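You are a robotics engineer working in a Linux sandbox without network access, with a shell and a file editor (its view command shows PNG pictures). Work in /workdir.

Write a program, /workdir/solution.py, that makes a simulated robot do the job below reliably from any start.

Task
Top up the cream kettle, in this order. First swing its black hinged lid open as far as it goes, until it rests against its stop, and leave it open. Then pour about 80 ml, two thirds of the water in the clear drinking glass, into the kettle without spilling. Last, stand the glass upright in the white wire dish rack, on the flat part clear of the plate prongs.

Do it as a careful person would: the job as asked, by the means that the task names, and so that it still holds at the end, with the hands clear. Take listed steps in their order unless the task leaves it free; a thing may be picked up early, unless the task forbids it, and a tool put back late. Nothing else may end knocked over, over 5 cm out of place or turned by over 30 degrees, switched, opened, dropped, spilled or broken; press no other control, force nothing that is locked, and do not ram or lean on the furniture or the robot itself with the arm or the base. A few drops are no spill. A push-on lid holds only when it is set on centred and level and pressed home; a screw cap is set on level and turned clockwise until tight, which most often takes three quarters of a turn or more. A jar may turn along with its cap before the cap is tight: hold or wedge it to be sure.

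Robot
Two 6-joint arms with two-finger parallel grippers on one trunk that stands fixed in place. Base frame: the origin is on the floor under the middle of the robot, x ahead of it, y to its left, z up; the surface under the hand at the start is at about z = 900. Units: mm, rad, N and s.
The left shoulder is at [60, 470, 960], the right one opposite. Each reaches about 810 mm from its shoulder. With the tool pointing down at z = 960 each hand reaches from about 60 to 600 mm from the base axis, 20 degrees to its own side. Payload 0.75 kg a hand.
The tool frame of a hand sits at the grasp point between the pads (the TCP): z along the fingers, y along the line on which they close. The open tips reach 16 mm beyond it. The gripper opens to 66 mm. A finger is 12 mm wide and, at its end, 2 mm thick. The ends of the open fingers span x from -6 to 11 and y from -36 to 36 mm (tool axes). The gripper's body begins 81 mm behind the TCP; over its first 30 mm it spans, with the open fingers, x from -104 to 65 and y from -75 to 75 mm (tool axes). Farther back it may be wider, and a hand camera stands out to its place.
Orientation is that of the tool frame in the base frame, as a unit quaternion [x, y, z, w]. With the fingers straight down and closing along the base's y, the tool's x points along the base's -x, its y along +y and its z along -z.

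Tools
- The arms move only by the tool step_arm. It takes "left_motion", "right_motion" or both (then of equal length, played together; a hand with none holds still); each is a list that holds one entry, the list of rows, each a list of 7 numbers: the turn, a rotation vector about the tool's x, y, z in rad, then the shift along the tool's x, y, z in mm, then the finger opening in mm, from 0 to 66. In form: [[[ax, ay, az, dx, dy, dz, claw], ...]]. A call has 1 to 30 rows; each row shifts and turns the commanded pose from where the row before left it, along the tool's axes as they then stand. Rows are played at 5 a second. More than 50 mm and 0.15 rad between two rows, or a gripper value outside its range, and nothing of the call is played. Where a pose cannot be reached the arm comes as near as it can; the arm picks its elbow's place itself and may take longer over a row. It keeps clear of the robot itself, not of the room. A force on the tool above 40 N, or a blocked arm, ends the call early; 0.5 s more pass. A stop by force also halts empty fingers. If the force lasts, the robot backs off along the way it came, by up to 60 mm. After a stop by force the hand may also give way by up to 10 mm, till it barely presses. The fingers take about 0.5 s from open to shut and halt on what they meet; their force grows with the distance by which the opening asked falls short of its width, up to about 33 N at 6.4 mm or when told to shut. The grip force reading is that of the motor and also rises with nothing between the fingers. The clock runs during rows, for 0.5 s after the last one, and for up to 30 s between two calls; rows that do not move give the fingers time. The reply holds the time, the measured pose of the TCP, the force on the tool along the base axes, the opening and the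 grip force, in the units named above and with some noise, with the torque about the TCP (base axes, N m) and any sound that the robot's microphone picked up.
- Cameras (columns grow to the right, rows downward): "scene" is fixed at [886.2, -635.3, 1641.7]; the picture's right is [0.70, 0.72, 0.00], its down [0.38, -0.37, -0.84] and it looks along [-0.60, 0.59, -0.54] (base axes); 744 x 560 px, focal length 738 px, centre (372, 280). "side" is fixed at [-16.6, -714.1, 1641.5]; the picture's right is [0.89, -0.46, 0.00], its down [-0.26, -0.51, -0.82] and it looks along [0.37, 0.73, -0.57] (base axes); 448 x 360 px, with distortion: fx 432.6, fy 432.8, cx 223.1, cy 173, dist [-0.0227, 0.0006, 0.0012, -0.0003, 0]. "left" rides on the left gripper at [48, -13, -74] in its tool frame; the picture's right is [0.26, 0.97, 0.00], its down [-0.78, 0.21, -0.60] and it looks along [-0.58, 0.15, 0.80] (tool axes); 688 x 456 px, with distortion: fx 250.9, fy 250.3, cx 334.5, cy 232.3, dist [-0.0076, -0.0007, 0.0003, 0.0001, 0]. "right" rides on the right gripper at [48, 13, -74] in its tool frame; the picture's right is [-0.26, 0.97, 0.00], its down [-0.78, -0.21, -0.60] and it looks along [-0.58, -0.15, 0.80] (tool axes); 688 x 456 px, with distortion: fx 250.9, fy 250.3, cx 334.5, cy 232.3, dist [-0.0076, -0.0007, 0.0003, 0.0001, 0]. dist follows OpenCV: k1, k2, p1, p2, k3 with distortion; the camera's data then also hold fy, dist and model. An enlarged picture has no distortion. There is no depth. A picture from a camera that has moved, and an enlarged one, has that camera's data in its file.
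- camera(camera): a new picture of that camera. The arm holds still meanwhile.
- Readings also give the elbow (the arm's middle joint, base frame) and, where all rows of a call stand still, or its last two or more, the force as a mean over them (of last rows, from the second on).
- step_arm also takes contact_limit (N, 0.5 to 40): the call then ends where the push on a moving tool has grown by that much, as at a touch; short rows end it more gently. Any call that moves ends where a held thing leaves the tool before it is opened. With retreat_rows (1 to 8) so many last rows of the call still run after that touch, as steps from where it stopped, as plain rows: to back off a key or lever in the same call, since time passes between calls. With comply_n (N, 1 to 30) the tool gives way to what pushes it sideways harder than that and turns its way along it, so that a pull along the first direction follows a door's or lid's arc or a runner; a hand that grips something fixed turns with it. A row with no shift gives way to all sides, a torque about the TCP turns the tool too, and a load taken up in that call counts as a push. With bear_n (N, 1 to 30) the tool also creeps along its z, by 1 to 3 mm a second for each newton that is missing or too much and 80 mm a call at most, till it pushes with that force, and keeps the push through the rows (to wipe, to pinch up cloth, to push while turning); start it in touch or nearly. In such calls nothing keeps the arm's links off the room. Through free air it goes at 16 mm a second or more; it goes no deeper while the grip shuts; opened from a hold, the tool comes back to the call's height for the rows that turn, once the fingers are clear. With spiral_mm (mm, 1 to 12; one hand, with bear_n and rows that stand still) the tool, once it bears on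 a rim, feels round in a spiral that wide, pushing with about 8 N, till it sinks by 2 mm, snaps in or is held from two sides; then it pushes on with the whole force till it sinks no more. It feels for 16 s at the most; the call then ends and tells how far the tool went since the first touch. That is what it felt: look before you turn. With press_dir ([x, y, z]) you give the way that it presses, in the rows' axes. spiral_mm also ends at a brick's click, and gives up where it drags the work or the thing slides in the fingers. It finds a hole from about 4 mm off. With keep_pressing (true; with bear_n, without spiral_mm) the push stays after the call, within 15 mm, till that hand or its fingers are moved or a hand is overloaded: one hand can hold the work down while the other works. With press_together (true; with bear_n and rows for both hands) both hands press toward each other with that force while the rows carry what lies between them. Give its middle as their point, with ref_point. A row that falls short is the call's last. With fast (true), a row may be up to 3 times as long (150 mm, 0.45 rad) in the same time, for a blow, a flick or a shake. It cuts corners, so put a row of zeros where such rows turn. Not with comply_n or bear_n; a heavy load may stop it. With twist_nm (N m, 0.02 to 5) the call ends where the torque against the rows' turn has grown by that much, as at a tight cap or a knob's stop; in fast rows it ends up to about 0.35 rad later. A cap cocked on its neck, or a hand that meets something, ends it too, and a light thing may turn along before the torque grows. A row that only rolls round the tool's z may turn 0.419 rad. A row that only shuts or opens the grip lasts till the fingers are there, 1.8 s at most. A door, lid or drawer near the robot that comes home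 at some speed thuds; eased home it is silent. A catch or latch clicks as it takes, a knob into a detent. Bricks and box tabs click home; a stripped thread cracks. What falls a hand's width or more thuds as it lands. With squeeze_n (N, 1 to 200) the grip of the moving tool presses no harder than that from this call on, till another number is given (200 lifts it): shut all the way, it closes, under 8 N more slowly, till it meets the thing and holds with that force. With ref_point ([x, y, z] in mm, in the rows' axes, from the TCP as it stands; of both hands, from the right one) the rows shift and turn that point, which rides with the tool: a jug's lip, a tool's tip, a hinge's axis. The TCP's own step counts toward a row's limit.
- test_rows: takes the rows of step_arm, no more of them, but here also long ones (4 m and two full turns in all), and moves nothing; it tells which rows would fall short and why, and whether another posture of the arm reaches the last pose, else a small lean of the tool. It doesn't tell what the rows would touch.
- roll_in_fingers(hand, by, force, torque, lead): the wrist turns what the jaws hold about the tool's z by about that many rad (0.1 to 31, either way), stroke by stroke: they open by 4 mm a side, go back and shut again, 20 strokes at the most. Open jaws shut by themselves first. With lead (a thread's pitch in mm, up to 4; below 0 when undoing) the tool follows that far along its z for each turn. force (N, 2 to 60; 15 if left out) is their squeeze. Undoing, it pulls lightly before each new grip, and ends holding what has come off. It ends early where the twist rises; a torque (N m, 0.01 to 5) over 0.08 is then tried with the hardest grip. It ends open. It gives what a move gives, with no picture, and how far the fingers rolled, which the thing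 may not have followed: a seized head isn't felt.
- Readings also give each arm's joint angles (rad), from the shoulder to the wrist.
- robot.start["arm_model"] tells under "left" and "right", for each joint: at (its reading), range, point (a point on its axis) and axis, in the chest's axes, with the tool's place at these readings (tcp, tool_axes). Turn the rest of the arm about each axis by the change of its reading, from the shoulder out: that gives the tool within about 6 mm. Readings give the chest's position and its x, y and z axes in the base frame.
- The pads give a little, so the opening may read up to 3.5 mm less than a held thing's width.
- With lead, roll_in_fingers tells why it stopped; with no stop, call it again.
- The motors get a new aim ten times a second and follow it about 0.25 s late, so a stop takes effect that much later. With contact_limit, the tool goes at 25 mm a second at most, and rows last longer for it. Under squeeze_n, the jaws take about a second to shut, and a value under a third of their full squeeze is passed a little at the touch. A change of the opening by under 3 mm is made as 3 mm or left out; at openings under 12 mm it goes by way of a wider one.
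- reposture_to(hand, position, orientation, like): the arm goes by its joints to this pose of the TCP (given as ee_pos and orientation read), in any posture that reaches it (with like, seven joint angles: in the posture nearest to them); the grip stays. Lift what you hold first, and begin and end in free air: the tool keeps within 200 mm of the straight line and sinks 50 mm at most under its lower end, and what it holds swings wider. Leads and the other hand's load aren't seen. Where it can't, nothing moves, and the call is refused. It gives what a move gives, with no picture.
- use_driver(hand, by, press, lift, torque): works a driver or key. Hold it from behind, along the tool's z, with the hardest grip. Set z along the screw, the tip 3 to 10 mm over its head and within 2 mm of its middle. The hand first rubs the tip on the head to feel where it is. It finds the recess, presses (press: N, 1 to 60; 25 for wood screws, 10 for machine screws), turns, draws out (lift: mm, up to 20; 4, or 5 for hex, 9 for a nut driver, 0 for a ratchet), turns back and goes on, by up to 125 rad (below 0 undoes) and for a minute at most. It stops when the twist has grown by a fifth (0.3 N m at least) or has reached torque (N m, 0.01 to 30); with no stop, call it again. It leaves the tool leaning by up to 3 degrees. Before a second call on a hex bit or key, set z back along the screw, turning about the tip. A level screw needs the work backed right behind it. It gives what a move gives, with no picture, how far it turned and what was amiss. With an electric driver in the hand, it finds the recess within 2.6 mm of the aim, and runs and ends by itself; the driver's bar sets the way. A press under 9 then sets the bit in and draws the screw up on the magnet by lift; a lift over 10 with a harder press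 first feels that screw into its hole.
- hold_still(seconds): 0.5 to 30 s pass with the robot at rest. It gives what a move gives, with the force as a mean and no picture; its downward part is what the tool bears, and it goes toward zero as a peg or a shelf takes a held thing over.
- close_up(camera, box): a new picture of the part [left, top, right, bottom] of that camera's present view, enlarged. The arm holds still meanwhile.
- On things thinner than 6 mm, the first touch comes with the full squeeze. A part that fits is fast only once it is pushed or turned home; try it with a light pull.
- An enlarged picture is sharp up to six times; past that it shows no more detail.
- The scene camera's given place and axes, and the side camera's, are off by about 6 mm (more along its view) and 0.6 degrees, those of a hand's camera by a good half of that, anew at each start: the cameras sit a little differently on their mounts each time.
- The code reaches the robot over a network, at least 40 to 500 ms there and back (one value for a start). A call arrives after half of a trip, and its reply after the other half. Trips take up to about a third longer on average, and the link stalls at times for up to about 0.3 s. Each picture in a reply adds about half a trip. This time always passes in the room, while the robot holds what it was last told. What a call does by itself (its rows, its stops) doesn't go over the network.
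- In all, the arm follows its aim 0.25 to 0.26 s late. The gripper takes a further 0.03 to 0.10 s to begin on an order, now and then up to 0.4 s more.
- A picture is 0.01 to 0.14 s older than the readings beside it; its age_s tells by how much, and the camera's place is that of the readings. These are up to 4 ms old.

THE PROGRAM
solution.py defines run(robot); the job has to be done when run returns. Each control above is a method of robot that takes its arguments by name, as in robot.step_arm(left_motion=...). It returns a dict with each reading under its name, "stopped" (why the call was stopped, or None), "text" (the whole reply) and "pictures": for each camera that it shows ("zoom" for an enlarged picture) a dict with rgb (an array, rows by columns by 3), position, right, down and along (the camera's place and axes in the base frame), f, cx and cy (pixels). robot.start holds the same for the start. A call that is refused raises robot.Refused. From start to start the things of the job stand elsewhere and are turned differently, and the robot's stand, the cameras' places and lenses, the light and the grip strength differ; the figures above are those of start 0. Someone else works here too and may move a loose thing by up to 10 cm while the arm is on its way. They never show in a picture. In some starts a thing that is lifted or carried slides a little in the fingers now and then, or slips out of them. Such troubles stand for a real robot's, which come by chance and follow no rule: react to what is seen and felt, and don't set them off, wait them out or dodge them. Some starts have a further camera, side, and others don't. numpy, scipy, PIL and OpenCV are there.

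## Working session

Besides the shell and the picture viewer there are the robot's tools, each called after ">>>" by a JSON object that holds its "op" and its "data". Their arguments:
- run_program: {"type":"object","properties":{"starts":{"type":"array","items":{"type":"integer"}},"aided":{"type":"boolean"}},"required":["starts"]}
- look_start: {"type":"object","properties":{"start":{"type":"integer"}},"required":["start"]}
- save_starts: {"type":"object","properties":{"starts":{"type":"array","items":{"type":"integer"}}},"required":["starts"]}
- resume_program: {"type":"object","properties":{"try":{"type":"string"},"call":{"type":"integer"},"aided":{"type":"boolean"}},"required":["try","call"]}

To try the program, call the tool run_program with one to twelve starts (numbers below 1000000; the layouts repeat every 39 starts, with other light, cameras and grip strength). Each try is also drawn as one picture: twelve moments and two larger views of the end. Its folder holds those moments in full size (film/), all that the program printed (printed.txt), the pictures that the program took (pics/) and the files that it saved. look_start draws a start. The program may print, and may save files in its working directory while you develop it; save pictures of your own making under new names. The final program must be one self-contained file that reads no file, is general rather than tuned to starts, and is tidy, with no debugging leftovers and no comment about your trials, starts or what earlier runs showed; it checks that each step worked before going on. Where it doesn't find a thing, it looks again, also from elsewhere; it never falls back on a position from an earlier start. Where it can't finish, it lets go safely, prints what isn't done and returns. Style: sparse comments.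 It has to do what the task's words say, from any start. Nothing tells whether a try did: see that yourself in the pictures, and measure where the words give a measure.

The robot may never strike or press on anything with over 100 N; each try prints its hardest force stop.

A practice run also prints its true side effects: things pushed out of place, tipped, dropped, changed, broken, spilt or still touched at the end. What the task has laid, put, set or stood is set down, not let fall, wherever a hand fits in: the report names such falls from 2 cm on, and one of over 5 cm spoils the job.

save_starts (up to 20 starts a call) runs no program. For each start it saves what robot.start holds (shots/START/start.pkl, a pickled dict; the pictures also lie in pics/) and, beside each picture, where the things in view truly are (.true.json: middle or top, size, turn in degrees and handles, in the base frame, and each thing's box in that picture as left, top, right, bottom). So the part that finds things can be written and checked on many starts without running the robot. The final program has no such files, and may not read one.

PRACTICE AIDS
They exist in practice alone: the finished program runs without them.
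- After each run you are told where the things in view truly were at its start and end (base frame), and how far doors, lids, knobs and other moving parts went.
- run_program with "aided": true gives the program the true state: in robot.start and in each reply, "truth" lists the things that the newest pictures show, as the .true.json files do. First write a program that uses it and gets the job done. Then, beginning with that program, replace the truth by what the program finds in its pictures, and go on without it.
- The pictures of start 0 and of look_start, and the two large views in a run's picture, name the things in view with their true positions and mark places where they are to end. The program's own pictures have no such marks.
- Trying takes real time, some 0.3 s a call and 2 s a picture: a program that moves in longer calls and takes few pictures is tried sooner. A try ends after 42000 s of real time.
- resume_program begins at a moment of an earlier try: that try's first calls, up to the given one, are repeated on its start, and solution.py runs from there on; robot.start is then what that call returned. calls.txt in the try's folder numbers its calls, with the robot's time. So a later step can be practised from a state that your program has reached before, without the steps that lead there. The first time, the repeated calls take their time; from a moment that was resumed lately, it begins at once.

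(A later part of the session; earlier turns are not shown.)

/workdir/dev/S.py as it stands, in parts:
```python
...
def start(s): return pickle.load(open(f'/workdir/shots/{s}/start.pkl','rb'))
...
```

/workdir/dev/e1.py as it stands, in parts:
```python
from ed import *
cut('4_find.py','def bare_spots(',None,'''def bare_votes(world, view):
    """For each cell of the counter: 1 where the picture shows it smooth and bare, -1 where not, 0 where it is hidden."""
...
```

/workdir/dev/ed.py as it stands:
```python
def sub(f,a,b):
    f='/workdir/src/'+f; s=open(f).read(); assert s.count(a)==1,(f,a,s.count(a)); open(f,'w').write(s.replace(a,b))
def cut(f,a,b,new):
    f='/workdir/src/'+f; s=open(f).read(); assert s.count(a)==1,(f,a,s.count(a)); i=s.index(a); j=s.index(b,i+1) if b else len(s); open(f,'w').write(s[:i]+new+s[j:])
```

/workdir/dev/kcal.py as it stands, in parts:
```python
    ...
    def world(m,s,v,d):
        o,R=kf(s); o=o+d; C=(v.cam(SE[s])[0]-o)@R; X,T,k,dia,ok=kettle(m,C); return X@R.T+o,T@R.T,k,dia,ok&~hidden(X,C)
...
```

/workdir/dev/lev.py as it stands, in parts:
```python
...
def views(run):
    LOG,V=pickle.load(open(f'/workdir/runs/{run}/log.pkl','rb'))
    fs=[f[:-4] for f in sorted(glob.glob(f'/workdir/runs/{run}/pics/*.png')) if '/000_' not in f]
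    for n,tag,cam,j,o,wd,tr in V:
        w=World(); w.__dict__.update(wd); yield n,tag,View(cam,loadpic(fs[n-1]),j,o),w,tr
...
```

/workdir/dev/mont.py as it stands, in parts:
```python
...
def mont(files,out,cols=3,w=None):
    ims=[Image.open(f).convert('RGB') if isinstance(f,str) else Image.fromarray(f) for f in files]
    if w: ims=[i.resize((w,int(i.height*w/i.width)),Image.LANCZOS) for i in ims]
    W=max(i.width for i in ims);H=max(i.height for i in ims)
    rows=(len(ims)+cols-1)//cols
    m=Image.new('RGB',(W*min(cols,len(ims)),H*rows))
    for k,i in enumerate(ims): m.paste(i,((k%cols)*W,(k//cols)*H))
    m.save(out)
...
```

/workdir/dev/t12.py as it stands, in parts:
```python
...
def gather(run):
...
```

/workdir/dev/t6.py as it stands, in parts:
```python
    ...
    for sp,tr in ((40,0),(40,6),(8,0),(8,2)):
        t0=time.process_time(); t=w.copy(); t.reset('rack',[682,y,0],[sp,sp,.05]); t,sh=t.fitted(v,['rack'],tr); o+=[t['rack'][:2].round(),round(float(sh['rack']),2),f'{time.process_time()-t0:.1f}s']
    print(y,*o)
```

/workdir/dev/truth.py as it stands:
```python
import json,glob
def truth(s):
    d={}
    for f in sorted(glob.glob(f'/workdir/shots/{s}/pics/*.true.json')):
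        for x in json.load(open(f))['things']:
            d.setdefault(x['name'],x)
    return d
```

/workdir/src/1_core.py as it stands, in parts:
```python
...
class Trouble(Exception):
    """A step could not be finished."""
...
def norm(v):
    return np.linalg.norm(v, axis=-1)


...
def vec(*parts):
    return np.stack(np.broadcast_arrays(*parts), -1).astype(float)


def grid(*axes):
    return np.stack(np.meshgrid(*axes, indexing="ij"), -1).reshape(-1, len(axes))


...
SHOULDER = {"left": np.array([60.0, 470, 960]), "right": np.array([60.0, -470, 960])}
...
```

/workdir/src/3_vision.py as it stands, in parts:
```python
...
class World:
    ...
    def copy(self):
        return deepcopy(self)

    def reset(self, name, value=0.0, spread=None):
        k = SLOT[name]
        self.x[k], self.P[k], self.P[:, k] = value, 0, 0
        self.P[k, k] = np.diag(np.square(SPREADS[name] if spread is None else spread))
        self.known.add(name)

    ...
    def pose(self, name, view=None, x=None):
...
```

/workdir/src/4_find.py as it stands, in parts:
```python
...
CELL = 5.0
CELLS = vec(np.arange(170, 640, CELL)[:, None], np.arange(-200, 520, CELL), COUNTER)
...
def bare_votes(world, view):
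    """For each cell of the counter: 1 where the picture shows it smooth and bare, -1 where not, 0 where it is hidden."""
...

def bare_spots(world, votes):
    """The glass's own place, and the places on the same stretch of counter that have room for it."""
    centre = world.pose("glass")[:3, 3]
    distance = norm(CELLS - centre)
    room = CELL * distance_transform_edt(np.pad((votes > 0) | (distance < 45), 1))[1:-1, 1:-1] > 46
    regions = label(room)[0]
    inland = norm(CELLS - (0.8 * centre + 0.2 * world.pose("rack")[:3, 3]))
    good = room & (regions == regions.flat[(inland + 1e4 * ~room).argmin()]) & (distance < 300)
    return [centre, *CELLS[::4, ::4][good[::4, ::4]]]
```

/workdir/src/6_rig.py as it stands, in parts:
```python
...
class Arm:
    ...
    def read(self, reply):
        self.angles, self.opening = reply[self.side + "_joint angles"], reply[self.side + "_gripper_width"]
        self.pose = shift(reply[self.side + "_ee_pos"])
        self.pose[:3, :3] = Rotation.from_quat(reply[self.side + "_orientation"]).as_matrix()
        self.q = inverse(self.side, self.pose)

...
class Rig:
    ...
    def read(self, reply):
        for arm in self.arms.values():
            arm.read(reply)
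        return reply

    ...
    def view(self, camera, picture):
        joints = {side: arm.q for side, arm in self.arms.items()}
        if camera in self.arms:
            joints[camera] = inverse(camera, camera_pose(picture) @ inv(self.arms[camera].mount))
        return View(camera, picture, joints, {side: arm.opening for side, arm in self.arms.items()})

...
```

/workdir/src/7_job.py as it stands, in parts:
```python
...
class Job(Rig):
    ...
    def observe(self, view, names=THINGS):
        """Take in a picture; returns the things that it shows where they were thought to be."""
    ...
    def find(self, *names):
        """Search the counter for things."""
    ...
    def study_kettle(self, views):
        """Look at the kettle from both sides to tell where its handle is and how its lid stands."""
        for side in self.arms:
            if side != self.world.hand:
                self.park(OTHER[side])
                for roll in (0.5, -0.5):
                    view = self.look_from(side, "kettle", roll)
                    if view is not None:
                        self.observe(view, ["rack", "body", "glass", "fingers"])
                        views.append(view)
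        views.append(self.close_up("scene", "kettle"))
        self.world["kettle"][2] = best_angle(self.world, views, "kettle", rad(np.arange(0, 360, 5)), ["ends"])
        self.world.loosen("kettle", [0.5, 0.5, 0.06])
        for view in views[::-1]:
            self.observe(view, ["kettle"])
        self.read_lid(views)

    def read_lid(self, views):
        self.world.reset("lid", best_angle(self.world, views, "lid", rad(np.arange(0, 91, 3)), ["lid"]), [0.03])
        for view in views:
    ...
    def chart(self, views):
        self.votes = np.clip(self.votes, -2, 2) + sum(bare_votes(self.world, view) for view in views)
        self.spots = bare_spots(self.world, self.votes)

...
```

```bash
cd /workdir; sed -n 271,540p src/7_job.py; cat dev/dry.py
```

```text
        for pull in np.arange(7, 33, 2.5):
            self.bear(side, q, [pull * upward] * 2)
            check()
            if swung() - start > rad(4):
                break
        else:
            raise Trouble("the lid's catch does not give")
        self.relax(side)
        angle = shut + swung() - start
        for sent in rad([25, 45, 60, 70, 76, 79, 82, 85, 88, 91, 94]):
            if sent > angle:
                self.glide(side, at_knob(np.linspace(angle, sent, 4)[1:]), SLOW, False)
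                check()
                before, angle = angle, shut + swung() - start
                self.world.reset("lid", min(angle, LID_OPEN))
                if angle > rad(77) and angle - before < rad(1.3):
                    break
        self.world.reset("lid", LID_OPEN)

    # ------------------------------------------------------------ the glass

    def take(self, side, grips):
        """Pick the glass up with the best of these grips."""
        arm, doubted = self.arms[side], None
        for _ in range(6):
            self.inspect_glass(side)
            self.check_kettle(side)
            spot = self.world.pose("glass")[:3, 3]
            plan = plan_take(self.world, side, spot, grips)[1]
            if plan is None:
                raise Trouble(f"the {side} hand can't reach the glass")
            grip, stand = plan

            def at_glass(back):
                return shift(self.world.pose("glass")[:3, 3] - spot) @ stand @ grip @ shift(-back * EZ)

            # Where the low view is no good, a second look from above that finds the glass unmoved has to do.
            trusted = doubted is not None and norm(spot - doubted) < 4
            arm.claw = OPEN
            self.travel(side, self.world.joints(side, at_glass(100)))
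            for back in (50, 0):
                if not self.still_there("glass", side) and not trusted:
                    doubted = spot
                    break
                self.reach(side, at_glass(back), 1.2 if back else 2)
            else:
                if self.lift(side, at_glass(0), grip):
                    self.check_kettle(side)
                    return
            self.glide(side, [at_glass(100)], 2 * SLOW)
        raise Trouble("could not pick up the glass")

    def lift(self, side, pose, grip):
        """Close the fingers on the glass and raise it; if it does not come along as gripped, let it stand."""
        world = self.world
        if self.miss(side, world.joints(side, pose)) > 4:
            return False
        self.relax(side)
        if 50 < self.grip(side, 0.0) < 62:
            world.hand, world.grip, self.arms[side].payload = side, inv(grip), 0.25
            world.reset("held")
            world.known.discard("glass")
            self.glide(side, [shift(35 * EZ) @ pose], SLOW)
            if self.check_hold(side) < 10:
                return True
            self.press_on(side, -EZ, 65)
        self.drop_hold(side)
        return False

    def drop_hold(self, side):
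        """Open the fingers; the glass is taken to stand below where it was held."""
        world, arm = self.world, self.arms[side]
        if world.hand == side:
            world.reset("glass", self.middle("held")[:2], [3, 3])
            world.known.discard("held")
            world.hand, world.grip, arm.payload = None, None, 0.0
            world.floor = COUNTER + RACK_FLOOR * (abs(self.place_in_rack()) < RACK_RAILS[0][:2]).all()
        self.relax(side)
        self.grip(side, OPEN)

    def place_in_rack(self):
        return (inv(self.world.pose("rack")) @ self.world.pose("glass"))[:2, 3]

    def check_hold(self, side):
        """See how the glass now lies in the fingers; returns how far it has slid since it was gripped."""
        if self.arms[side].opening < 45:
            raise Trouble("the glass slipped out of the fingers")
        self.world.loosen("held", SPREADS["held"])
        views = [self.close_up(camera, "held") for camera in self.fixed] + [self.shoot(side)]
        trials = [held_in(self.world, views, 0.15)]
        for spread, bonus in ((PIVOT, 0.12), (SLIDE, 0)):
            loose = self.world.copy()
            loose.loosen("held", spread)
            trials += [held_in(loose, views[k:] + views[:k], bonus) for k in range(len(views))]
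        self.world = max(trials, key=lambda trial: trial[0])[1]
        return norm(self.world["held"][3:])

    def carry(self, side, pose):
        """Bring the held glass to a pose; once it is up, see that it has not slid before taking it over anything."""
        load = self.world.load()
        way = self.route(side, self.world.joints(side, pose @ inv(load)))
        self.go(side, way[:12], CARRY)
        self.check_hold(side)
        if norm((self.world.load() - load)[:3, 3]) > 8:
            self.travel(side, self.world.joints(side, pose @ inv(self.world.load())))
        else:
            self.go(side, way[12:], CARRY)

    def stand_glass(self, side, path, retreat):
        """Lower the glass along poses of it, the last of which is just above the floor, and let go of it."""
        def tools():
            return path() @ inv(self.world.load())

        self.carry(side, path()[0])
        self.check_hold(side)
        self.observe(self.shoot(side))
        try:
            self.glide(side, tools(), 1.5 * SLOW)
            self.check_hold(side)
            self.settle(side, tools()[-1])
            if not self.press_on(side, -EZ, 55):
                raise Trouble("the glass found nothing to stand on")
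        except Trouble:
            above = tools()[tools()[:, 2, 3] > self.tool(side)[2, 3]]
            if len(above) and self.arms[side].opening > 45:
                self.glide(side, above[::-1], SLOW)
            raise
        self.drop_hold(side)
        self.back_off(side, retreat)

    def set_down(self, side, next_user=()):
        """Stand the glass on the counter, where the next hand can take it."""
        grips = [(0, inv(self.world.load()))]
        spot = plan_spot(self.world, self.spots, [(side, grips), *next_user])[1]
        if spot is None:
            spot = plan_spot(self.world, self.spots, [(side, grips)])[1]
        if spot is None:
            raise Trouble("no place to stand the glass")
        stand = plan_take(self.world, side, spot, grips)[1][1]
        self.stand_glass(side, lambda: shift(np.array([[45], [10]]) * EZ) @ stand, 95)

    def fetch(self, purpose, sides):
        """Pick the glass up with the hand that suits the purpose best, passing it on if that hand can't reach it."""
        if "glass" not in self.world.known:
            self.inspect_glass("left")
        world, spot = self.world, self.world.pose("glass")[:3, 3]
        grips = {side: grip_options(world, side, purpose) for side in sides}
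        cost, side, relay = cheapest([(plan_take(world, side, spot, grips[side])[0] + 3 * (side == "right"), side, None) for side in sides])
        for user in sides:
            if grips[user] and cheapest(grips[user])[0] + 20 < cost:
                for mover in SHOULDER:
                    extra, plan = plan_take(world, mover, spot, CARRY_GRIPS)
                    if plan is not None:
                        users = [(mover, [(0, plan[0])]), (user, grips[user])]
                        total = 10 + 0.5 * extra + plan_spot(world, self.spots, users)[0]
                        cost, side, relay = cheapest([(cost, side, relay), (total, user, users[0])])
        if cost == np.inf:
            raise Trouble("no arm can bring the glass there")
        if relay is not None:
            self.take(*relay)
            self.set_down(relay[0], [(side, grips[side])])
        self.take(side, grips[side])
        return side

    def top_up(self):
        self.open_lid()
        left = self.water()
        self.full = self.full or left
        keep = self.full - (WANTED_ML + WANTED_SHARE * self.full) / 2
        if left > keep + LEEWAY_ML:
            motion = pouring_tilts(left, keep)
            side = self.fetch(motion, list(SHOULDER))
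            self.pour(side, *motion)
            self.set_down(side, [("left", grip_options(self.world, "left", "rack"))])
            left = self.water()
        print(f"Poured {self.full - left:.0f} of {self.full:.0f} ml.")
        if left > keep + LEEWAY_ML:
            raise Trouble("too little water ran out")

    def pour(self, side, onset, tilts):
        pour = cheapest(plan_pour(self.world, side, self.world.load(), onset, tilts))[1]
        if pour is None:
            raise Trouble("no way to tilt the glass over the kettle")

        def tools(tilts):
            return pour_path(self.world, pour, tilts, onset) @ inv(self.world.load())

        def check():
            if self.check_hold(side) > 14:
                raise Trouble("the glass has slid in the fingers")
            self.check_kettle(side)

        lean = np.linspace(0, tilts[0], 8)
        self.carry(side, pour_path(self.world, pour, lean, onset)[0])
        check()
        try:
            self.glide(side, tools(lean), CARRY)
            check()
            self.settle(side, tools(tilts)[0], 2.5)
            self.follow(side, self.world.joints(side, tools(tilts[1:])))
        finally:
            if self.arms[side].opening > 45:
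                now = np.arccos(min((self.tool(side) @ self.world.load())[2, 2], 1))
                self.glide(side, tools(np.linspace(now, 0, 8)[1:]), CARRY)

    def rack_glass(self):
        if self.world.floor == COUNTER:
            self.fetch("rack", ["left"])
            berth = cheapest(plan_berth(self.world, self.world.load()))[1]
            if berth is None:
                raise Trouble("no way into the rack")
            self.stand_glass("left", lambda: rack_path(self.world, berth, np.array([130, 100, 70, 40, 10.0])), 55)
        self.world.loosen("glass", [3, 3])
        if not self.still_there("glass", "left"):
            self.inspect_glass("left")
        self.park("left")
        if self.world.floor == COUNTER or self.place_in_rack()[0] > -GLASS_R.max():
            raise Trouble("the glass does not stand on the flat part of the rack")

    # ------------------------------------------------------------ the whole job

    def survey(self):
        for side in self.arms:
            self.observe(self.view(side, self.robot.start["pictures"][side]), ["fingers"])
        self.find("rack", "kettle", "glass")

    def regroup(self):
        """After a mishap: see where things are, stand the glass down if it is still held, and clear the hands."""
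        side = self.world.hand
        if side is not None and self.grip(side, 0.0) < 45:
            self.glide(side, [shift(40 * EZ) @ self.tool(side)], SLOW)
            self.drop_hold(side)
            self.park(side)
        if "kettle" in self.doubts:
            self.find("kettle")
        if self.world.hand is not None:
            self.set_down(side)
        if "lid" in self.doubts:
            self.review_lid()
        for side in self.arms:
            self.park(side)

    def persist(self, step, tries=6):
        """Repeat a step until it has worked; returns whether it did."""
        for attempt in range(tries):
            try:
                if attempt:
                    self.regroup()
                step()
                return True
            except (Trouble, self.robot.Refused) as trouble:
                print("Setback:", trouble)
        return False


def run(robot):
    job = Job(robot)
    steps = [("find the kettle, the glass and the rack", job.survey), ("open the kettle's lid", job.open_lid),
             ("pour the water", job.top_up), ("stand the glass in the rack", job.rack_glass)]
    while steps and job.persist(steps[0][1]):
        steps.pop(0)
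    if steps:
        job.doubts.clear()
        job.persist(job.regroup, 2)
        print("Not done:", "; ".join(name for name, _ in steps))
# kinematic dry run of the whole job: dry.py layouts... ; layout+100*k shifts kettle and glass at random
from S import *
GIVE[:]=0; SLACK[:]=0; SLACK_UNDER_LOAD[:]=0
class Fake:
    class Refused(Exception): pass
    def __init__(s,st): s.start=st; s.T={k:ee(st,k) for k in SHOULDER}; s.w={k:66 for k in SHOULDER}; s.rows=0; s.calls=0; s.grab=0
    def reply(s):
        r={'stopped':None}; s.calls+=1
        for k,T in s.T.items(): r.update({k+'_ee_pos':T[:3,3],k+'_orientation':Rotation.from_matrix(T[:3,:3]).as_quat(),k+'_joint angles':[0]*7,k+'_gripper_width':s.w[k],k+'_wrist_force':[0,0,0]})
        return r
    def step_arm(s,**kw):
        for k,(rows,) in kw.items():
            k=k[:-7]
            for r in rows:
                s.T[k]=s.T[k]@twist(r[:6]); s.w[k]=r[6] if r[6] or not s.grab else s.grab; s.rows+=1
                q=inverse(k,s.T[k]); s.phantom(k,q); s.room=min(getattr(s,'room',9),joint_room(q))
        return s.reply()
    def phantom(s,k,q):
        last,push=s.__dict__.setdefault('fr'+k,[q,np.zeros(6)]); push=np.clip(push+(q-last)/rad(.15),-1,1); setattr(s,'fr'+k,[q,push])
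        W=links(k,q+np.vstack([np.zeros(6),1e-4*np.eye(6)]))[1]; J=((W[1:4]-W[0])/.1).T
        F=norm(np.linalg.solve(J@J.T+.035**2*np.eye(3),J@(push[:3]*[.6,3.2,2.3])))
        import traceback
        n=[f.name for f in traceback.extract_stack()]; tag=[x for x in n if x in('swing_lid','pour','take','set_down','rack_glass','look_from','find')]; tag=(tag[-1][:4] if tag else '?')+'T'*('travel' in n)
        P=s.__dict__.setdefault('ph',{}); P[tag]=max(P.get(tag,(0,0)),(round(F),round(np.degrees(q[2]))))
    def reposture_to(s,**kw): return s.reply()
class Dry(Job):
    def shoot(s,*a): return 1
    def view(s,*a): return 1
    def observe(s,v,names=THINGS): return list(names)
    def find(s,*names):
        for side,q in SEARCH_POSTURES[:1]: s.travel(side,np.array(q))
        for k in names: s.world.reset(k,s.true[k])
        s.world.reset('lid',0.0)
        for side in s.arms:
            s.park(OTHER[side])
            for roll in (.5,-.5): s.looks+=s.look_from(side,'kettle',roll) is not None
    def read_lid(s,v): s.world.reset('lid',LID_OPEN)
    def swing_lid(s): s.robot.grab=22; Job.swing_lid(s); s.robot.grab=56
    def pull_knob(s,side,at,shut): s.glide(side,at(np.linspace(0,LID_OPEN,9)),SLOW); s.world.reset('lid',LID_OPEN); s.note.append('lid:'+side[0])
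    def press_on(s,side,d,l): s.glide(side,[shift(10*d)@s.tool(side)],SLOW); return True
    def check_hold(s,side): return 0
    def water(s): s.inspect_glass('left'); return 40 if s.poured else 120
    def pour(s,side,*a):
        c,p=cheapest(plan_pour(s.world,side,s.world.load(),*a)); Job.pour(s,side,*a); s.poured=True; s.note.append(f'pour:{side[0]} c{c:.0f} d{np.degrees(wrap(p[1]-p[0])):.0f} e{p[2]:.0f}')
    def stand_glass(s,side,path,r):
        if r<60: c,b=cheapest(plan_berth(s.world,s.world.load())); s.note.append(f"berth c{c:.0f} {b[:2]} {np.degrees(b[2:]).round()}")
        Job.stand_glass(s,side,path,r)
    def lift(s,side,pose,grip): s.note.append(f'{side[0]}({np.degrees(np.arcsin(-grip[2,2])):.0f},{grip[2,3]:.0f})'); return Job.lift(s,side,pose,grip)
def bare_spots(w,v):
    c=w.pose('glass')[:3,3]; p=c+vec(*grid(np.arange(-175,176,35),np.arange(-280,141,35)).T,0)
    return [c,*p[(p[:,0]>298)&(p[:,0]<w['rack'][0]-225)&(norm(p[:,:2]-w['kettle'][:2])>150)&(p[:,1]<w['rack'][1]+200)]]
import S; S.bare_spots=bare_spots; S.print=lambda *a:None
for a in map(int,sys.argv[1:]):
    r=Fake(start(a%100)); j=Dry(r); j.true=trueworld(a%100); j.note=[]; j.poured=False; j.looks=0; t0=time.process_time(); g=np.random.default_rng(a)
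    while a>=100:
        t=trueworld(a%100); k=g.choice(['kettle','glass']); t[k][:2]+=g.uniform(50,100)*compass(g.uniform(0,7))[:2]
        if 290<t['glass'][0]<t['rack'][0]-205 and 325<t['kettle'][0]<470 and kettle_distance(place(inv(shift([*t['kettle'][:2],0])@spin(2,t['kettle'][2])),np.array([[*t['glass'],z] for z in (20,60,100)]))).min()>45: j.true=t; break
    try:
        for f in (j.survey,j.open_lid,j.top_up,j.rack_glass): f()
        res='ok'
    except Trouble as e: res=f'FAIL {f.__name__}: {e}'; pickle.dump((j.world.__dict__,{k:x.q for k,x in j.arms.items()}),open(f'/tmp/dry{a}.pkl','wb'))
    print(a,res,*j.note,*[f'{k}={v[0]}@{v[1]}' for k,v in r.ph.items() if v[0]>=30],f'looks{j.looks} rows{r.rows} room{r.room:.2f} cpu{time.process_time()-t0:.0f}',flush=True)
```

```bash
cd /workdir; cat dev/t12.py; cat dev/ed.py; cat dev/t11.py; ls runs | tail -40; cat dev/S.py
```

```text
from lev import *
def gather(run):
    V=list(views(run)); fs=[f[:-4] for f in sorted(glob.glob(f'/workdir/runs/{run}/pics/*.png')) if '/000_' not in f]
    k=[i for i,x in enumerate(V) if x[1]=='inspect_glass' and i+2<len(V) and V[i+2][2].camera=='scene' and V[i+1][1]=='inspect_glass'][0]
    n,_,v,_,_=V[k]; w=V[k+2][3]; st=start(int(run.split('start')[1])%39)
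    first=[sview(st,c,loadpic(f'/workdir/runs/{run}/pics/000_{c}')) for c in ('scene','side') if c in st['pictures']]
    seen={}; 
    for x in V[:k]:
        if x[1] in('search_views','study_kettle') and x[2].camera in SHOULDER: seen[x[0]]=x[2]
    return w,first+list(seen.values())+[v]
if __name__=='__main__':
  rows=[]
  for run in sys.argv[1:]:
    w,vs=gather(run); xs,ys=np.arange(600,150,-2.),np.arange(450,-200,-2.); P=vec(*grid(xs,ys).T,900); ims=[]
    for v in vs[:8]:
        p=place(inv(w.eye(v)),P); im=(sample(v.rgb,v.pixels(p))*v.shows(p)[:,None]).reshape(len(xs),len(ys),3).copy()
        im=(255*(im/255)**.7).astype(np.uint8)
        for x in (250,300): cv2.line(im,(0,(600-x)//2),(20,(600-x)//2),(255,0,0))
        cv2.putText(im,v.camera,(5,15),0,.5,(0,255,0)); ims.append(im)
    rows+=ims+[0*ims[0]]*(8-len(ims))
  mont(rows,'/workdir/dev/v.png',4)
def sub(f,a,b):
    f='/workdir/src/'+f; s=open(f).read(); assert s.count(a)==1,(f,a,s.count(a)); open(f,'w').write(s.replace(a,b))
def cut(f,a,b,new):
    f='/workdir/src/'+f; s=open(f).read(); assert s.count(a)==1,(f,a,s.count(a)); i=s.index(a); j=s.index(b,i+1) if b else len(s); open(f,'w').write(s[:i]+new+s[j:])
from S import *
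for s in map(int,sys.argv[1:]):
    w=tworld(s); w.reset('lid',LID_OPEN); m=pouring_tilts(120,40); g=grip_options(w,'right',m); c=w.pose('glass')[:3,3]
    mover=plan_take(w,'left',c,CARRY_GRIPS)[1][0]
    print(s,'K',w['kettle'],'G',c[:2],'R',w['rack'][:2],'left pour',[round(x) for x,_ in grip_options(w,'left',m)])
    ys=np.arange(-20,260,25); print('     ',*[f'{y:4d}' for y in ys])
    for x in np.arange(w['rack'][0]-400,w['rack'][0]-200,25):
        o=[]
        for y in ys:
            p=np.array([x,y,900.]); a=plan_take(w,'right',p,g)[0]
            if a<np.inf: a+=plan_take(w,'left',p,[(0,mover)])[0]
            o.append('   .' if a==np.inf else f'{a:4.0f}')
        print(f'{x:5.0f}',*o)
013_start3
013_start4
013_start5
013_start6
014_start6
015_start6
016_start6
017_start1
017_start13
017_start17
017_start23
017_start28
017_start3
017_start4
017_start6
018_start1
018_start10
018_start11
018_start13
018_start14
018_start15
018_start16
018_start17
018_start18
018_start19
018_start20
018_start28
019_start17
020_start10
020_start17
020_start18
020_start20
020_start22
020_start24
020_start25
020_start26
020_start27
020_start29
020_start30
020_start31
import glob,pickle,json,time,sys
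sys.path.insert(0,'/workdir/dev')
for _f in sorted(glob.glob('/workdir/src/*.py')): exec(compile(open(_f).read(),_f,'exec'))
from truth import truth
from mont import mont
np.set_printoptions(precision=2,suppress=True,linewidth=170)
def ee(r,s):
    T=shift(r[s+'_ee_pos']); T[:3,:3]=Rotation.from_quat(r[s+'_orientation']).as_matrix(); return T
def myq(side,r): return inverse(side,ee(r,side))
def sview(st,cam,pic=None): return View(cam,pic or st['pictures'][cam],{s:myq(s,st) for s in SHOULDER},{s:st[s+'_gripper_width'] for s in SHOULDER})
def start(s): return pickle.load(open(f'/workdir/shots/{s}/start.pkl','rb'))
def loadpic(f):
    p=json.load(open(f+'.json')); p['rgb']=cv2.imread(f+'.png')[:,:,::-1].copy(); return p
def overlay(w,v,names,k=1,gamma=.75):
    im=cv2.resize((255*(v.rgb/255)**gamma).astype(np.uint8),None,fx=k,fy=k,interpolation=cv2.INTER_CUBIC)
    for n in names:
        m=w.visible_marks(v,n); T=w.relative(v,[n],w.x)[0]
        for u in (v.pixels(place(T,m[:,:3]))+.5)*k-.5:
            if abs(u).max()<5000: cv2.circle(im,(int(round(u[0])),int(round(u[1]))),1,(255,0,0) if n!='lid' else (0,255,0),-1)
    return im
def trueworld(s):
    t=truth(s); a=rad(t['kettle']['yaw']); c=np.array(t['kettle lid']['centre'][:2])-3*np.array([np.cos(a),np.sin(a)])
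    r=t['rack']['top'] if 'rack' in t else [595,t['mug']['centre'][1]+635,0]
    return dict(kettle=np.r_[c,a],glass=np.array(t['drinking glass']['centre'][:2]),rack=np.array([r[0]+83,r[1],0]))
def tworld(s):
    w=World()
    for k,v in trueworld(s).items(): w.reset(k,v)
    return w
```

```bash
cd /workdir/dev; cat > /tmp/e.py <<'E'
import sys; sys.path.insert(0,'/workdir/dev')
from ed import *
cut('4_find.py','def bare_spots(world, votes):',None,'''def bare_spots(world, votes):
    """The glass's own place, and the places on the same stretch of counter that have room for it."""
    centre = world.pose("glass")[:3, 3]
    distance = norm(CELLS - centre)
    blots = label(votes <= 0, np.ones((3, 3)))[0]
    bare = (blots == 0) | (np.bincount(blots.flat)[blots] < 5) | (distance < 45)
    room = CELL * distance_transform_edt(np.pad(bare, 1))[1:-1, 1:-1] > 39
    regions = label(room)[0]
    inland = norm(CELLS - (0.8 * centre + 0.2 * world.pose("rack")[:3, 3]))
    good = room & (regions == regions.flat[(inland + 1e4 * ~room).argmin()]) & (distance < 300)
    row, column = np.indices(good.shape)
    return [centre, *CELLS[good & (column % 4 == 0) & ((row % 4 == 0) | ~np.roll(good, 1, 0))]]
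''')
sub('7_job.py','''        for side in self.arms:
            self.observe(self.view(side, self.robot.start["pictures"][side]), ["fingers"])
        self.find("rack", "kettle", "glass")
''','''        views = {camera: self.view(camera, picture) for camera, picture in self.robot.start["pictures"].items()}
        for side in self.arms:
            self.observe(views[side], ["fingers"])
        self.find("rack", "kettle", "glass")
        self.chart([views[camera] for camera in self.fixed])
''')
E
python /tmp/e.py
cat > t13.py <<'E'
from t12 import *
rows=[]
for run in sys.argv[2:]:
    w,vs=gather(run); w0=w.copy(); w0.reset('lid',0.0); t0=time.process_time()
    k=sum(v.camera not in SHOULDER for v in vs)
    votes=sum(bare_votes(w0,v) for v in vs[:k]); votes=np.clip(votes,-2,2)+bare_votes(w,vs[-1])
    sp=np.array(bare_spots(w,votes)); edge=w['rack'][0]-433
    print(run,len(sp),'min x-edge',(sp[1:,0].min()-edge).round() if len(sp)>1 else None,'y',sp[:,1].min(),sp[:,1].max(),f'{time.process_time()-t0:.1f}s',flush=True)
    im=np.dstack([np.clip(128+50*votes,0,255)]*3).astype(np.uint8)
    for p in sp: im[int((p[0]-170)/5),int((p[1]+200)/5)]=(255,0,0)
    im=cv2.resize(im[::-1,::-1],None,fx=2,fy=2,interpolation=0); cv2.putText(im,run[9:],(5,15),0,.5,(0,160,0),2); rows.append(im)
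mont(rows,sys.argv[1],4)
E
python t13.py /workdir/dev/v.png 020_start{10,17,18,20,22,24,25,26,27,29,30,31} 018_start{1,11,13,14,15,16,28} 017_start{3,4,6,23}
```

```text
020_start10 46 min x-edge 52.0 y 40.0 260.0 0.8s
020_start17 84 min x-edge 42.0 y 169.6103616396345 460.0 0.9s
020_start18 84 min x-edge 56.0 y 100.0 460.0 0.8s
020_start20 111 min x-edge 46.0 y 120.0 460.0 0.9s
020_start22 134 min x-edge 50.0 y 40.0 460.0 0.9s
020_start24 32 min x-edge 127.0 y 60.0 224.19896232912888 0.8s
020_start25 77 min x-edge 51.0 y 140.0 460.0 0.9s
020_start26 93 min x-edge 50.0 y 120.0 460.0 0.8s
020_start27 80 min x-edge 42.0 y 160.0 460.0 0.8s
020_start29 134 min x-edge 52.0 y 40.0 420.0 0.9s
020_start30 34 min x-edge 114.0 y 120.0 300.0 0.8s
020_start31 129 min x-edge 46.0 y 100.0 420.0 0.6s
018_start1 116 min x-edge 43.0 y 100.0 440.0 0.7s
018_start11 77 min x-edge 62.0 y 200.0 460.0 0.9s
018_start13 106 min x-edge 51.0 y 60.0 460.0 0.9s
018_start14 96 min x-edge 29.0 y 180.0 460.0 1.0s
018_start15 89 min x-edge 49.0 y 180.0 460.0 0.9s
018_start16 102 min x-edge 50.0 y 40.0 420.0 0.9s
018_start28 78 min x-edge 55.0 y 100.0 460.0 0.8s
017_start3 76 min x-edge 46.0 y -20.0 280.0 0.9s
017_start4 125 min x-edge 43.0 y 80.0 440.0 0.9s
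017_start6 83 min x-edge 40.0 y 100.0 460.0 1.0s
017_start23 137 min x-edge 50.0 y 60.0 460.0 0.8s
```

View /workdir/dev/v.png

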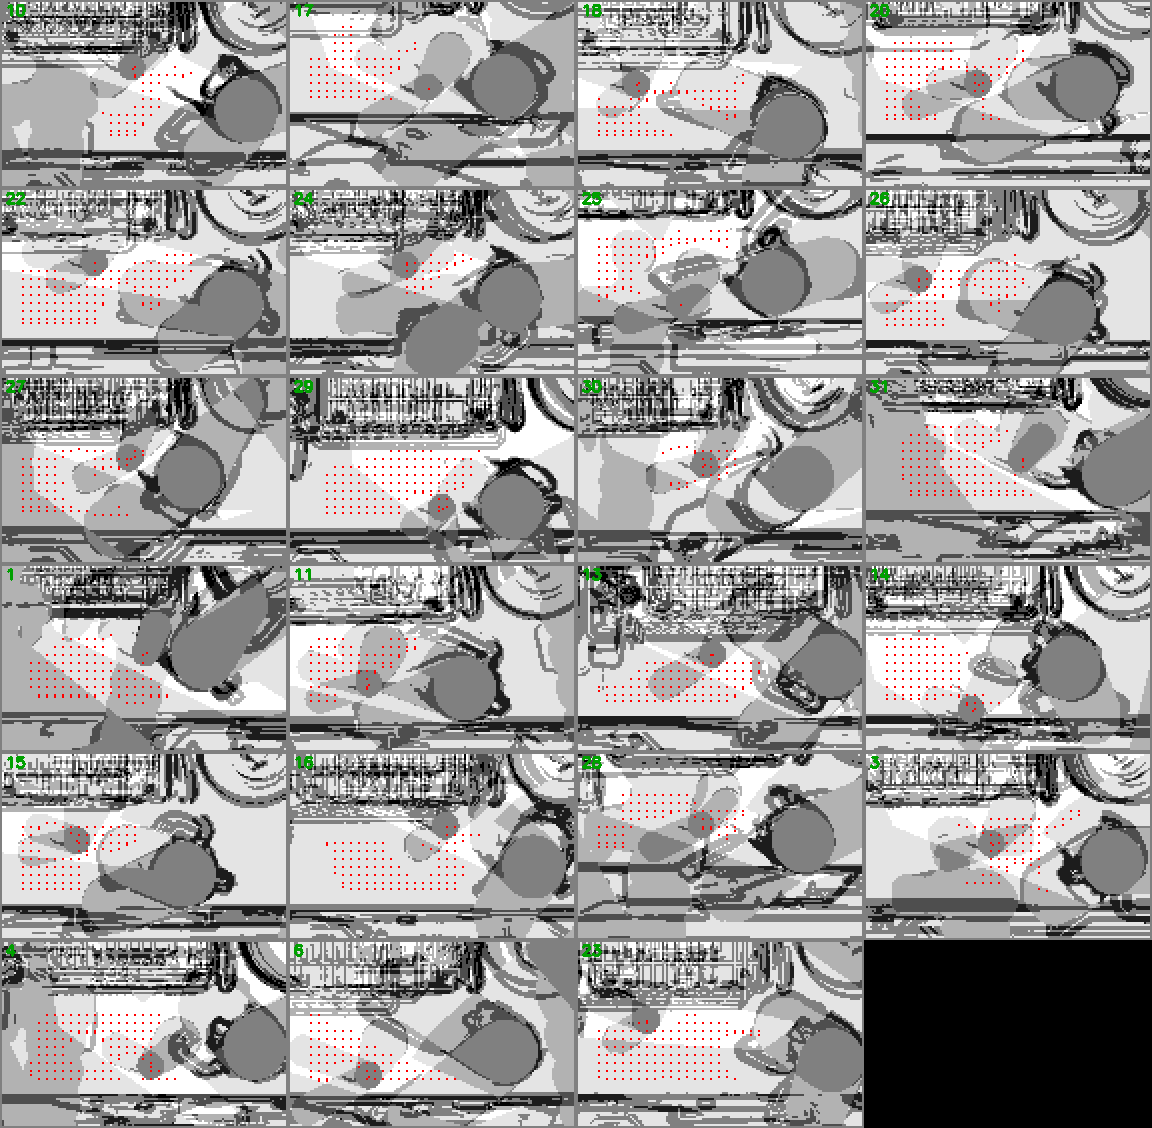

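```bash
cd /workdir/dev; cat > /tmp/e.py <<'E'
import sys; sys.path.insert(0,'/workdir/dev')
from ed import *
sub('4_find.py','| (distance < 45)\n','| (distance < 45) & (votes == 0)\n')
E
python /tmp/e.py
sed -i 's/votes=sum(bare_votes(w0,v) for v in vs\[:k\]);/votes=np.clip(sum(bare_votes(w0,v) for v in vs[k:-1]),-2,2)+sum(bare_votes(w0,v) for v in vs[:k]);/' t13.py
python t13.py /workdir/dev/v.png 020_start{10,17,18,20,22,24,25,26,27,29,30,31} 018_start{1,11,13,14,15,16,28} 017_start{3,4,6,23}
```

```text
020_start10 161 min x-edge 42.0 y 20.0 460.0 1.6s
020_start17 120 min x-edge 42.0 y 169.6103616396345 460.0 1.5s
020_start18 100 min x-edge 46.0 y 100.0 460.0 1.7s
020_start20 176 min x-edge 46.0 y 60.0 460.0 1.6s
020_start22 176 min x-edge 45.0 y 40.0 460.0 1.7s
020_start24 153 min x-edge 42.0 y 60.0 460.0 1.6s
020_start25 98 min x-edge 46.0 y 140.0 460.0 1.7s
020_start26 127 min x-edge 45.0 y 120.0 460.0 1.8s
020_start27 3 min x-edge 197.0 y 180.0 193.30297639040498 1.6s
020_start29 147 min x-edge 42.0 y 40.0 420.0 1.9s
020_start30 147 min x-edge 44.0 y 120.0 460.0 2.6s
020_start31 131 min x-edge 46.0 y 100.0 420.0 1.5s
018_start1 2 min x-edge 213.0 y 153.78097410086883 200.0 1.6s
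018_start11 111 min x-edge 42.0 y 140.0 460.0 1.9s
018_start13 127 min x-edge 46.0 y 40.0 460.0 1.7s
018_start14 112 min x-edge 44.0 y 120.0 460.0 1.9s
018_start15 106 min x-edge 49.0 y 120.0 460.0 1.9s
018_start16 163 min x-edge 45.0 y 20.0 420.0 2.5s
018_start28 132 min x-edge 45.0 y 80.0 460.0 1.6s
017_start3 156 min x-edge 46.0 y -20.0 460.0 1.7s
017_start4 133 min x-edge 43.0 y 20.0 440.0 1.7s
017_start6 82 min x-edge 40.0 y 100.0 460.0 1.8s
017_start23 159 min x-edge 50.0 y 60.0 460.0 1.7s
```

View /workdir/dev/v.png

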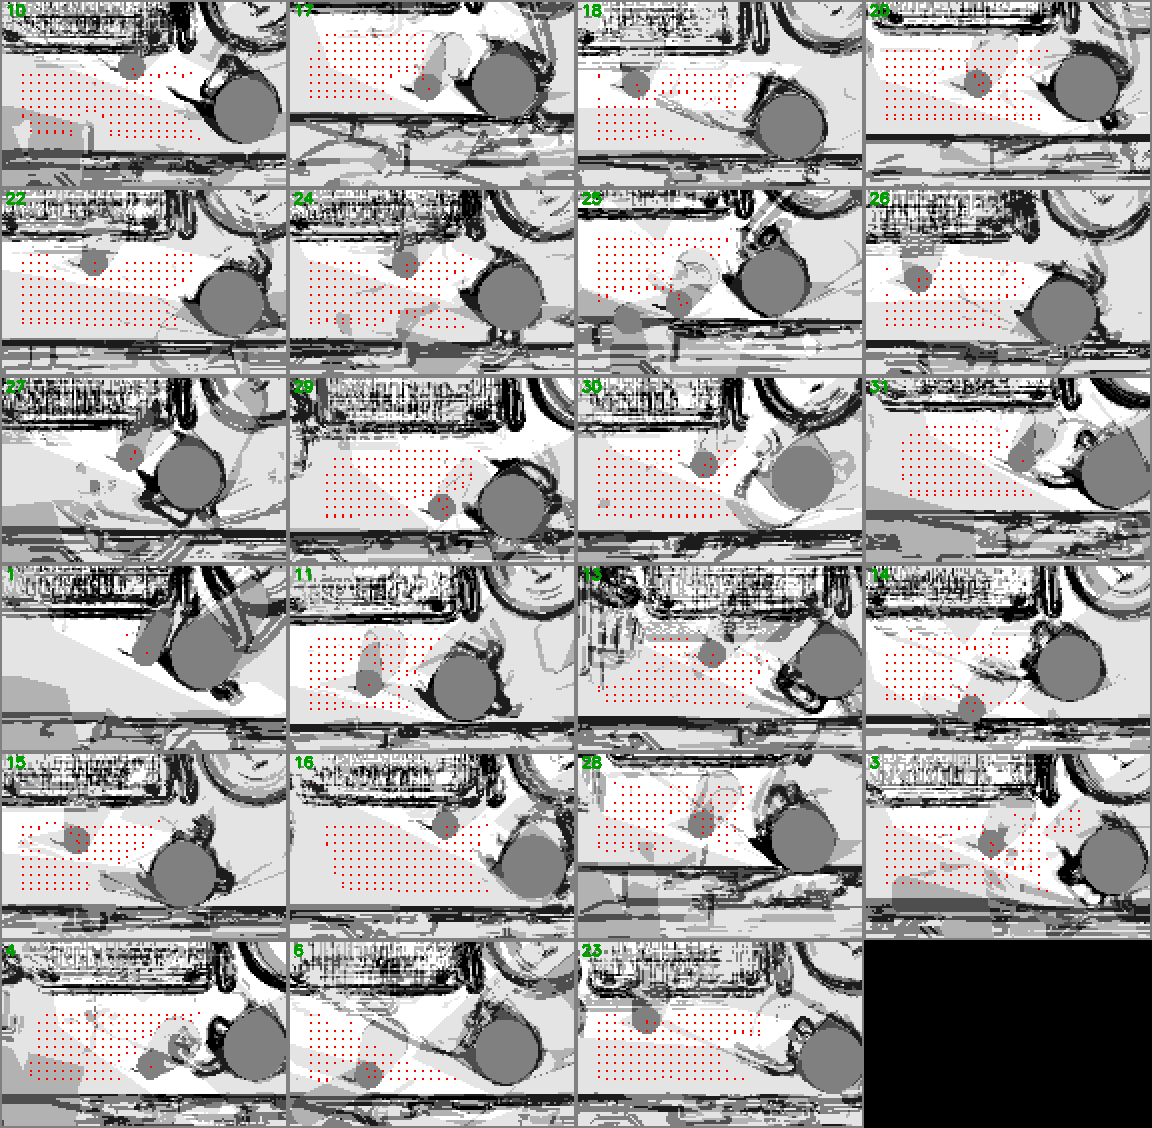

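```bash
cd /workdir/dev; cat > /tmp/e.py <<'E'
import sys; sys.path.insert(0,'/workdir/dev')
from ed import *
cut('4_find.py','    inland = norm(CELLS','    row, column','''    beside = room & (distance < 150) & (CELLS[..., 0] > centre[0] - 20)
    good = room & (regions == np.bincount(regions[beside], minlength=1).argmax()) & (distance < 300)
''')
sub('7_job.py','''        self.read_lid(views)

    def read_lid''','''        self.read_lid(views)
        self.chart(views)

    def read_lid''')
sub('7_job.py','''        if cost == np.inf:
            raise Trouble("no arm can bring the glass there")''','''        if cost == np.inf:
            self.doubts.add("kettle")
            raise Trouble("no arm can bring the glass there")''')
E
python /tmp/e.py
python t13.py /workdir/dev/v.png 020_start{27,31,10} 018_start{1,14} 017_start{6,23}; grep -n "def chart" -A4 ../src/7_job.py
```

```text
020_start27 62 min x-edge 52.0 y 193.30297639040498 460.0 1.6s
020_start31 131 min x-edge 46.0 y 100.0 420.0 1.4s
020_start10 161 min x-edge 42.0 y 20.0 460.0 1.6s
018_start1 126 min x-edge 43.0 y 80.0 440.0 1.6s
018_start14 112 min x-edge 44.0 y 120.0 460.0 1.9s
017_start6 82 min x-edge 40.0 y 100.0 460.0 1.7s
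017_start23 159 min x-edge 50.0 y 60.0 460.0 1.6s
149:    def chart(self, views):
150-        self.votes = np.clip(self.votes, -2, 2) + sum(bare_votes(self.world, view) for view in views)
151-        self.spots = bare_spots(self.world, self.votes)
152-
153-    def water(self):
```

```bash
cd /workdir/dev; python - <<'E'
s=open('dry.py').read()
i=s.index('def bare_spots(w,v):'); j=s.index('import S;')
s=s[:i]+'''def bare_spots(w,v):
    c=w.pose('glass')[:3,3]; e=w['rack'][0]-433; p=vec(*grid(np.r_[e+50,np.arange(e+65,w['rack'][0]-215,20)],np.arange(-200,461,20)).T,900)
    return [c,*p[(norm(p-c)<300)&(norm(p[:,:2]-w['kettle'][:2])>140)&(p[:,1]>w['kettle'][1])]]
'''+s[j:]
s=s.replace("S.bare_spots=bare_spots;","S.bare_spots=bare_spots; S.bare_votes=lambda w,v:0;")
open('dry.py','w').write(s)
E
(timeout 570 python dry.py 6 10 23 31 32 33 > /tmp/d1.txt 2>&1 &) ; timeout 570 python dry.py 34 35 36 37 38 29 > /tmp/d2.txt 2>&1; sleep 5; cat /tmp/d1.txt /tmp/d2.txt
```

```text
6 ok lid:l l(65,52) r(20,58) pour:r c8 d45 e8 l(65,52) berth c12 [-57. 130.] [35. 14.] set_=30@57 looks4 rows1074 room0.18 cpu35
10 ok lid:l l(65,52) r(32,56) pour:r c8 d45 e8 l(65,52) berth c12 [-57. 130.] [35. 14.] looks4 rows1074 room0.18 cpu43
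23 ok lid:l l(65,52) r(20,58) pour:r c8 d45 e8 l(65,52) berth c15 [-57. 130.] [31. 14.] lookT=30@58 rack=30@58 looks4 rows1131 room0.15 cpu41
31 ok lid:l l(65,52) r(20,58) pour:r c10 d-75 e18 l(60,53) berth c45 [-57. 130.] [33. 26.] swin=31@56 rack=44@36 rackT=36@47 looks4 rows1066 room0.14 cpu33
32 ok lid:r l(25,57) pour:l c12 d75 e18 l(65,52) berth c15 [-57. 130.] [31. 14.] rack=30@58 looks4 rows993 room0.18 cpu77
33 ok lid:l l(15,62) pour:l c14 d-60 e30 l(70,52) berth c10 [-57. 100.] [30. 14.] rack=31@56 looks4 rows829 room0.18 cpu61
34 ok lid:l l(65,52) r(20,58) pour:r c8 d45 e8 l(65,52) berth c15 [-57. 130.] [31. 14.] rack=30@58 looks4 rows1134 room0.18 cpu35
35 ok lid:l l(65,52) r(20,58) pour:r c8 d45 e8 l(65,52) berth c12 [-57. 130.] [35. 14.] looks4 rows1086 room0.18 cpu40
36 ok lid:r l(25,57) pour:l c13 d75 e30 l(65,52) berth c12 [-57. 130.] [35. 14.] looks4 rows1017 room0.18 cpu75
37 ok lid:r l(32,56) pour:l c9 d-75 e18 l(65,52) berth c12 [-57. 130.] [35. 14.] looks4 rows884 room0.18 cpu72
38 ok lid:r l(15,62) pour:l c30 d-75 e18 l(60,53) berth c45 [-57. 130.] [33. 26.] pour=41@40 set_=34@50 rack=44@36 rackT=36@47 looks4 rows941 room0.18 cpu75
29 ok lid:r l(32,56) pour:l c9 d-60 e8 l(70,52) berth c23 [-57. 100.] [-43.  26.] rack=37@46 rackT=33@52 looks4 rows887 room0.18 cpu57
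```

```bash
cd /workdir; cp -r src ckpt/src4; cat src/*.py dev/spy.py > solution.py; python -c "import ast;ast.parse(open('solution.py').read())"
```

```text
(no output)
```

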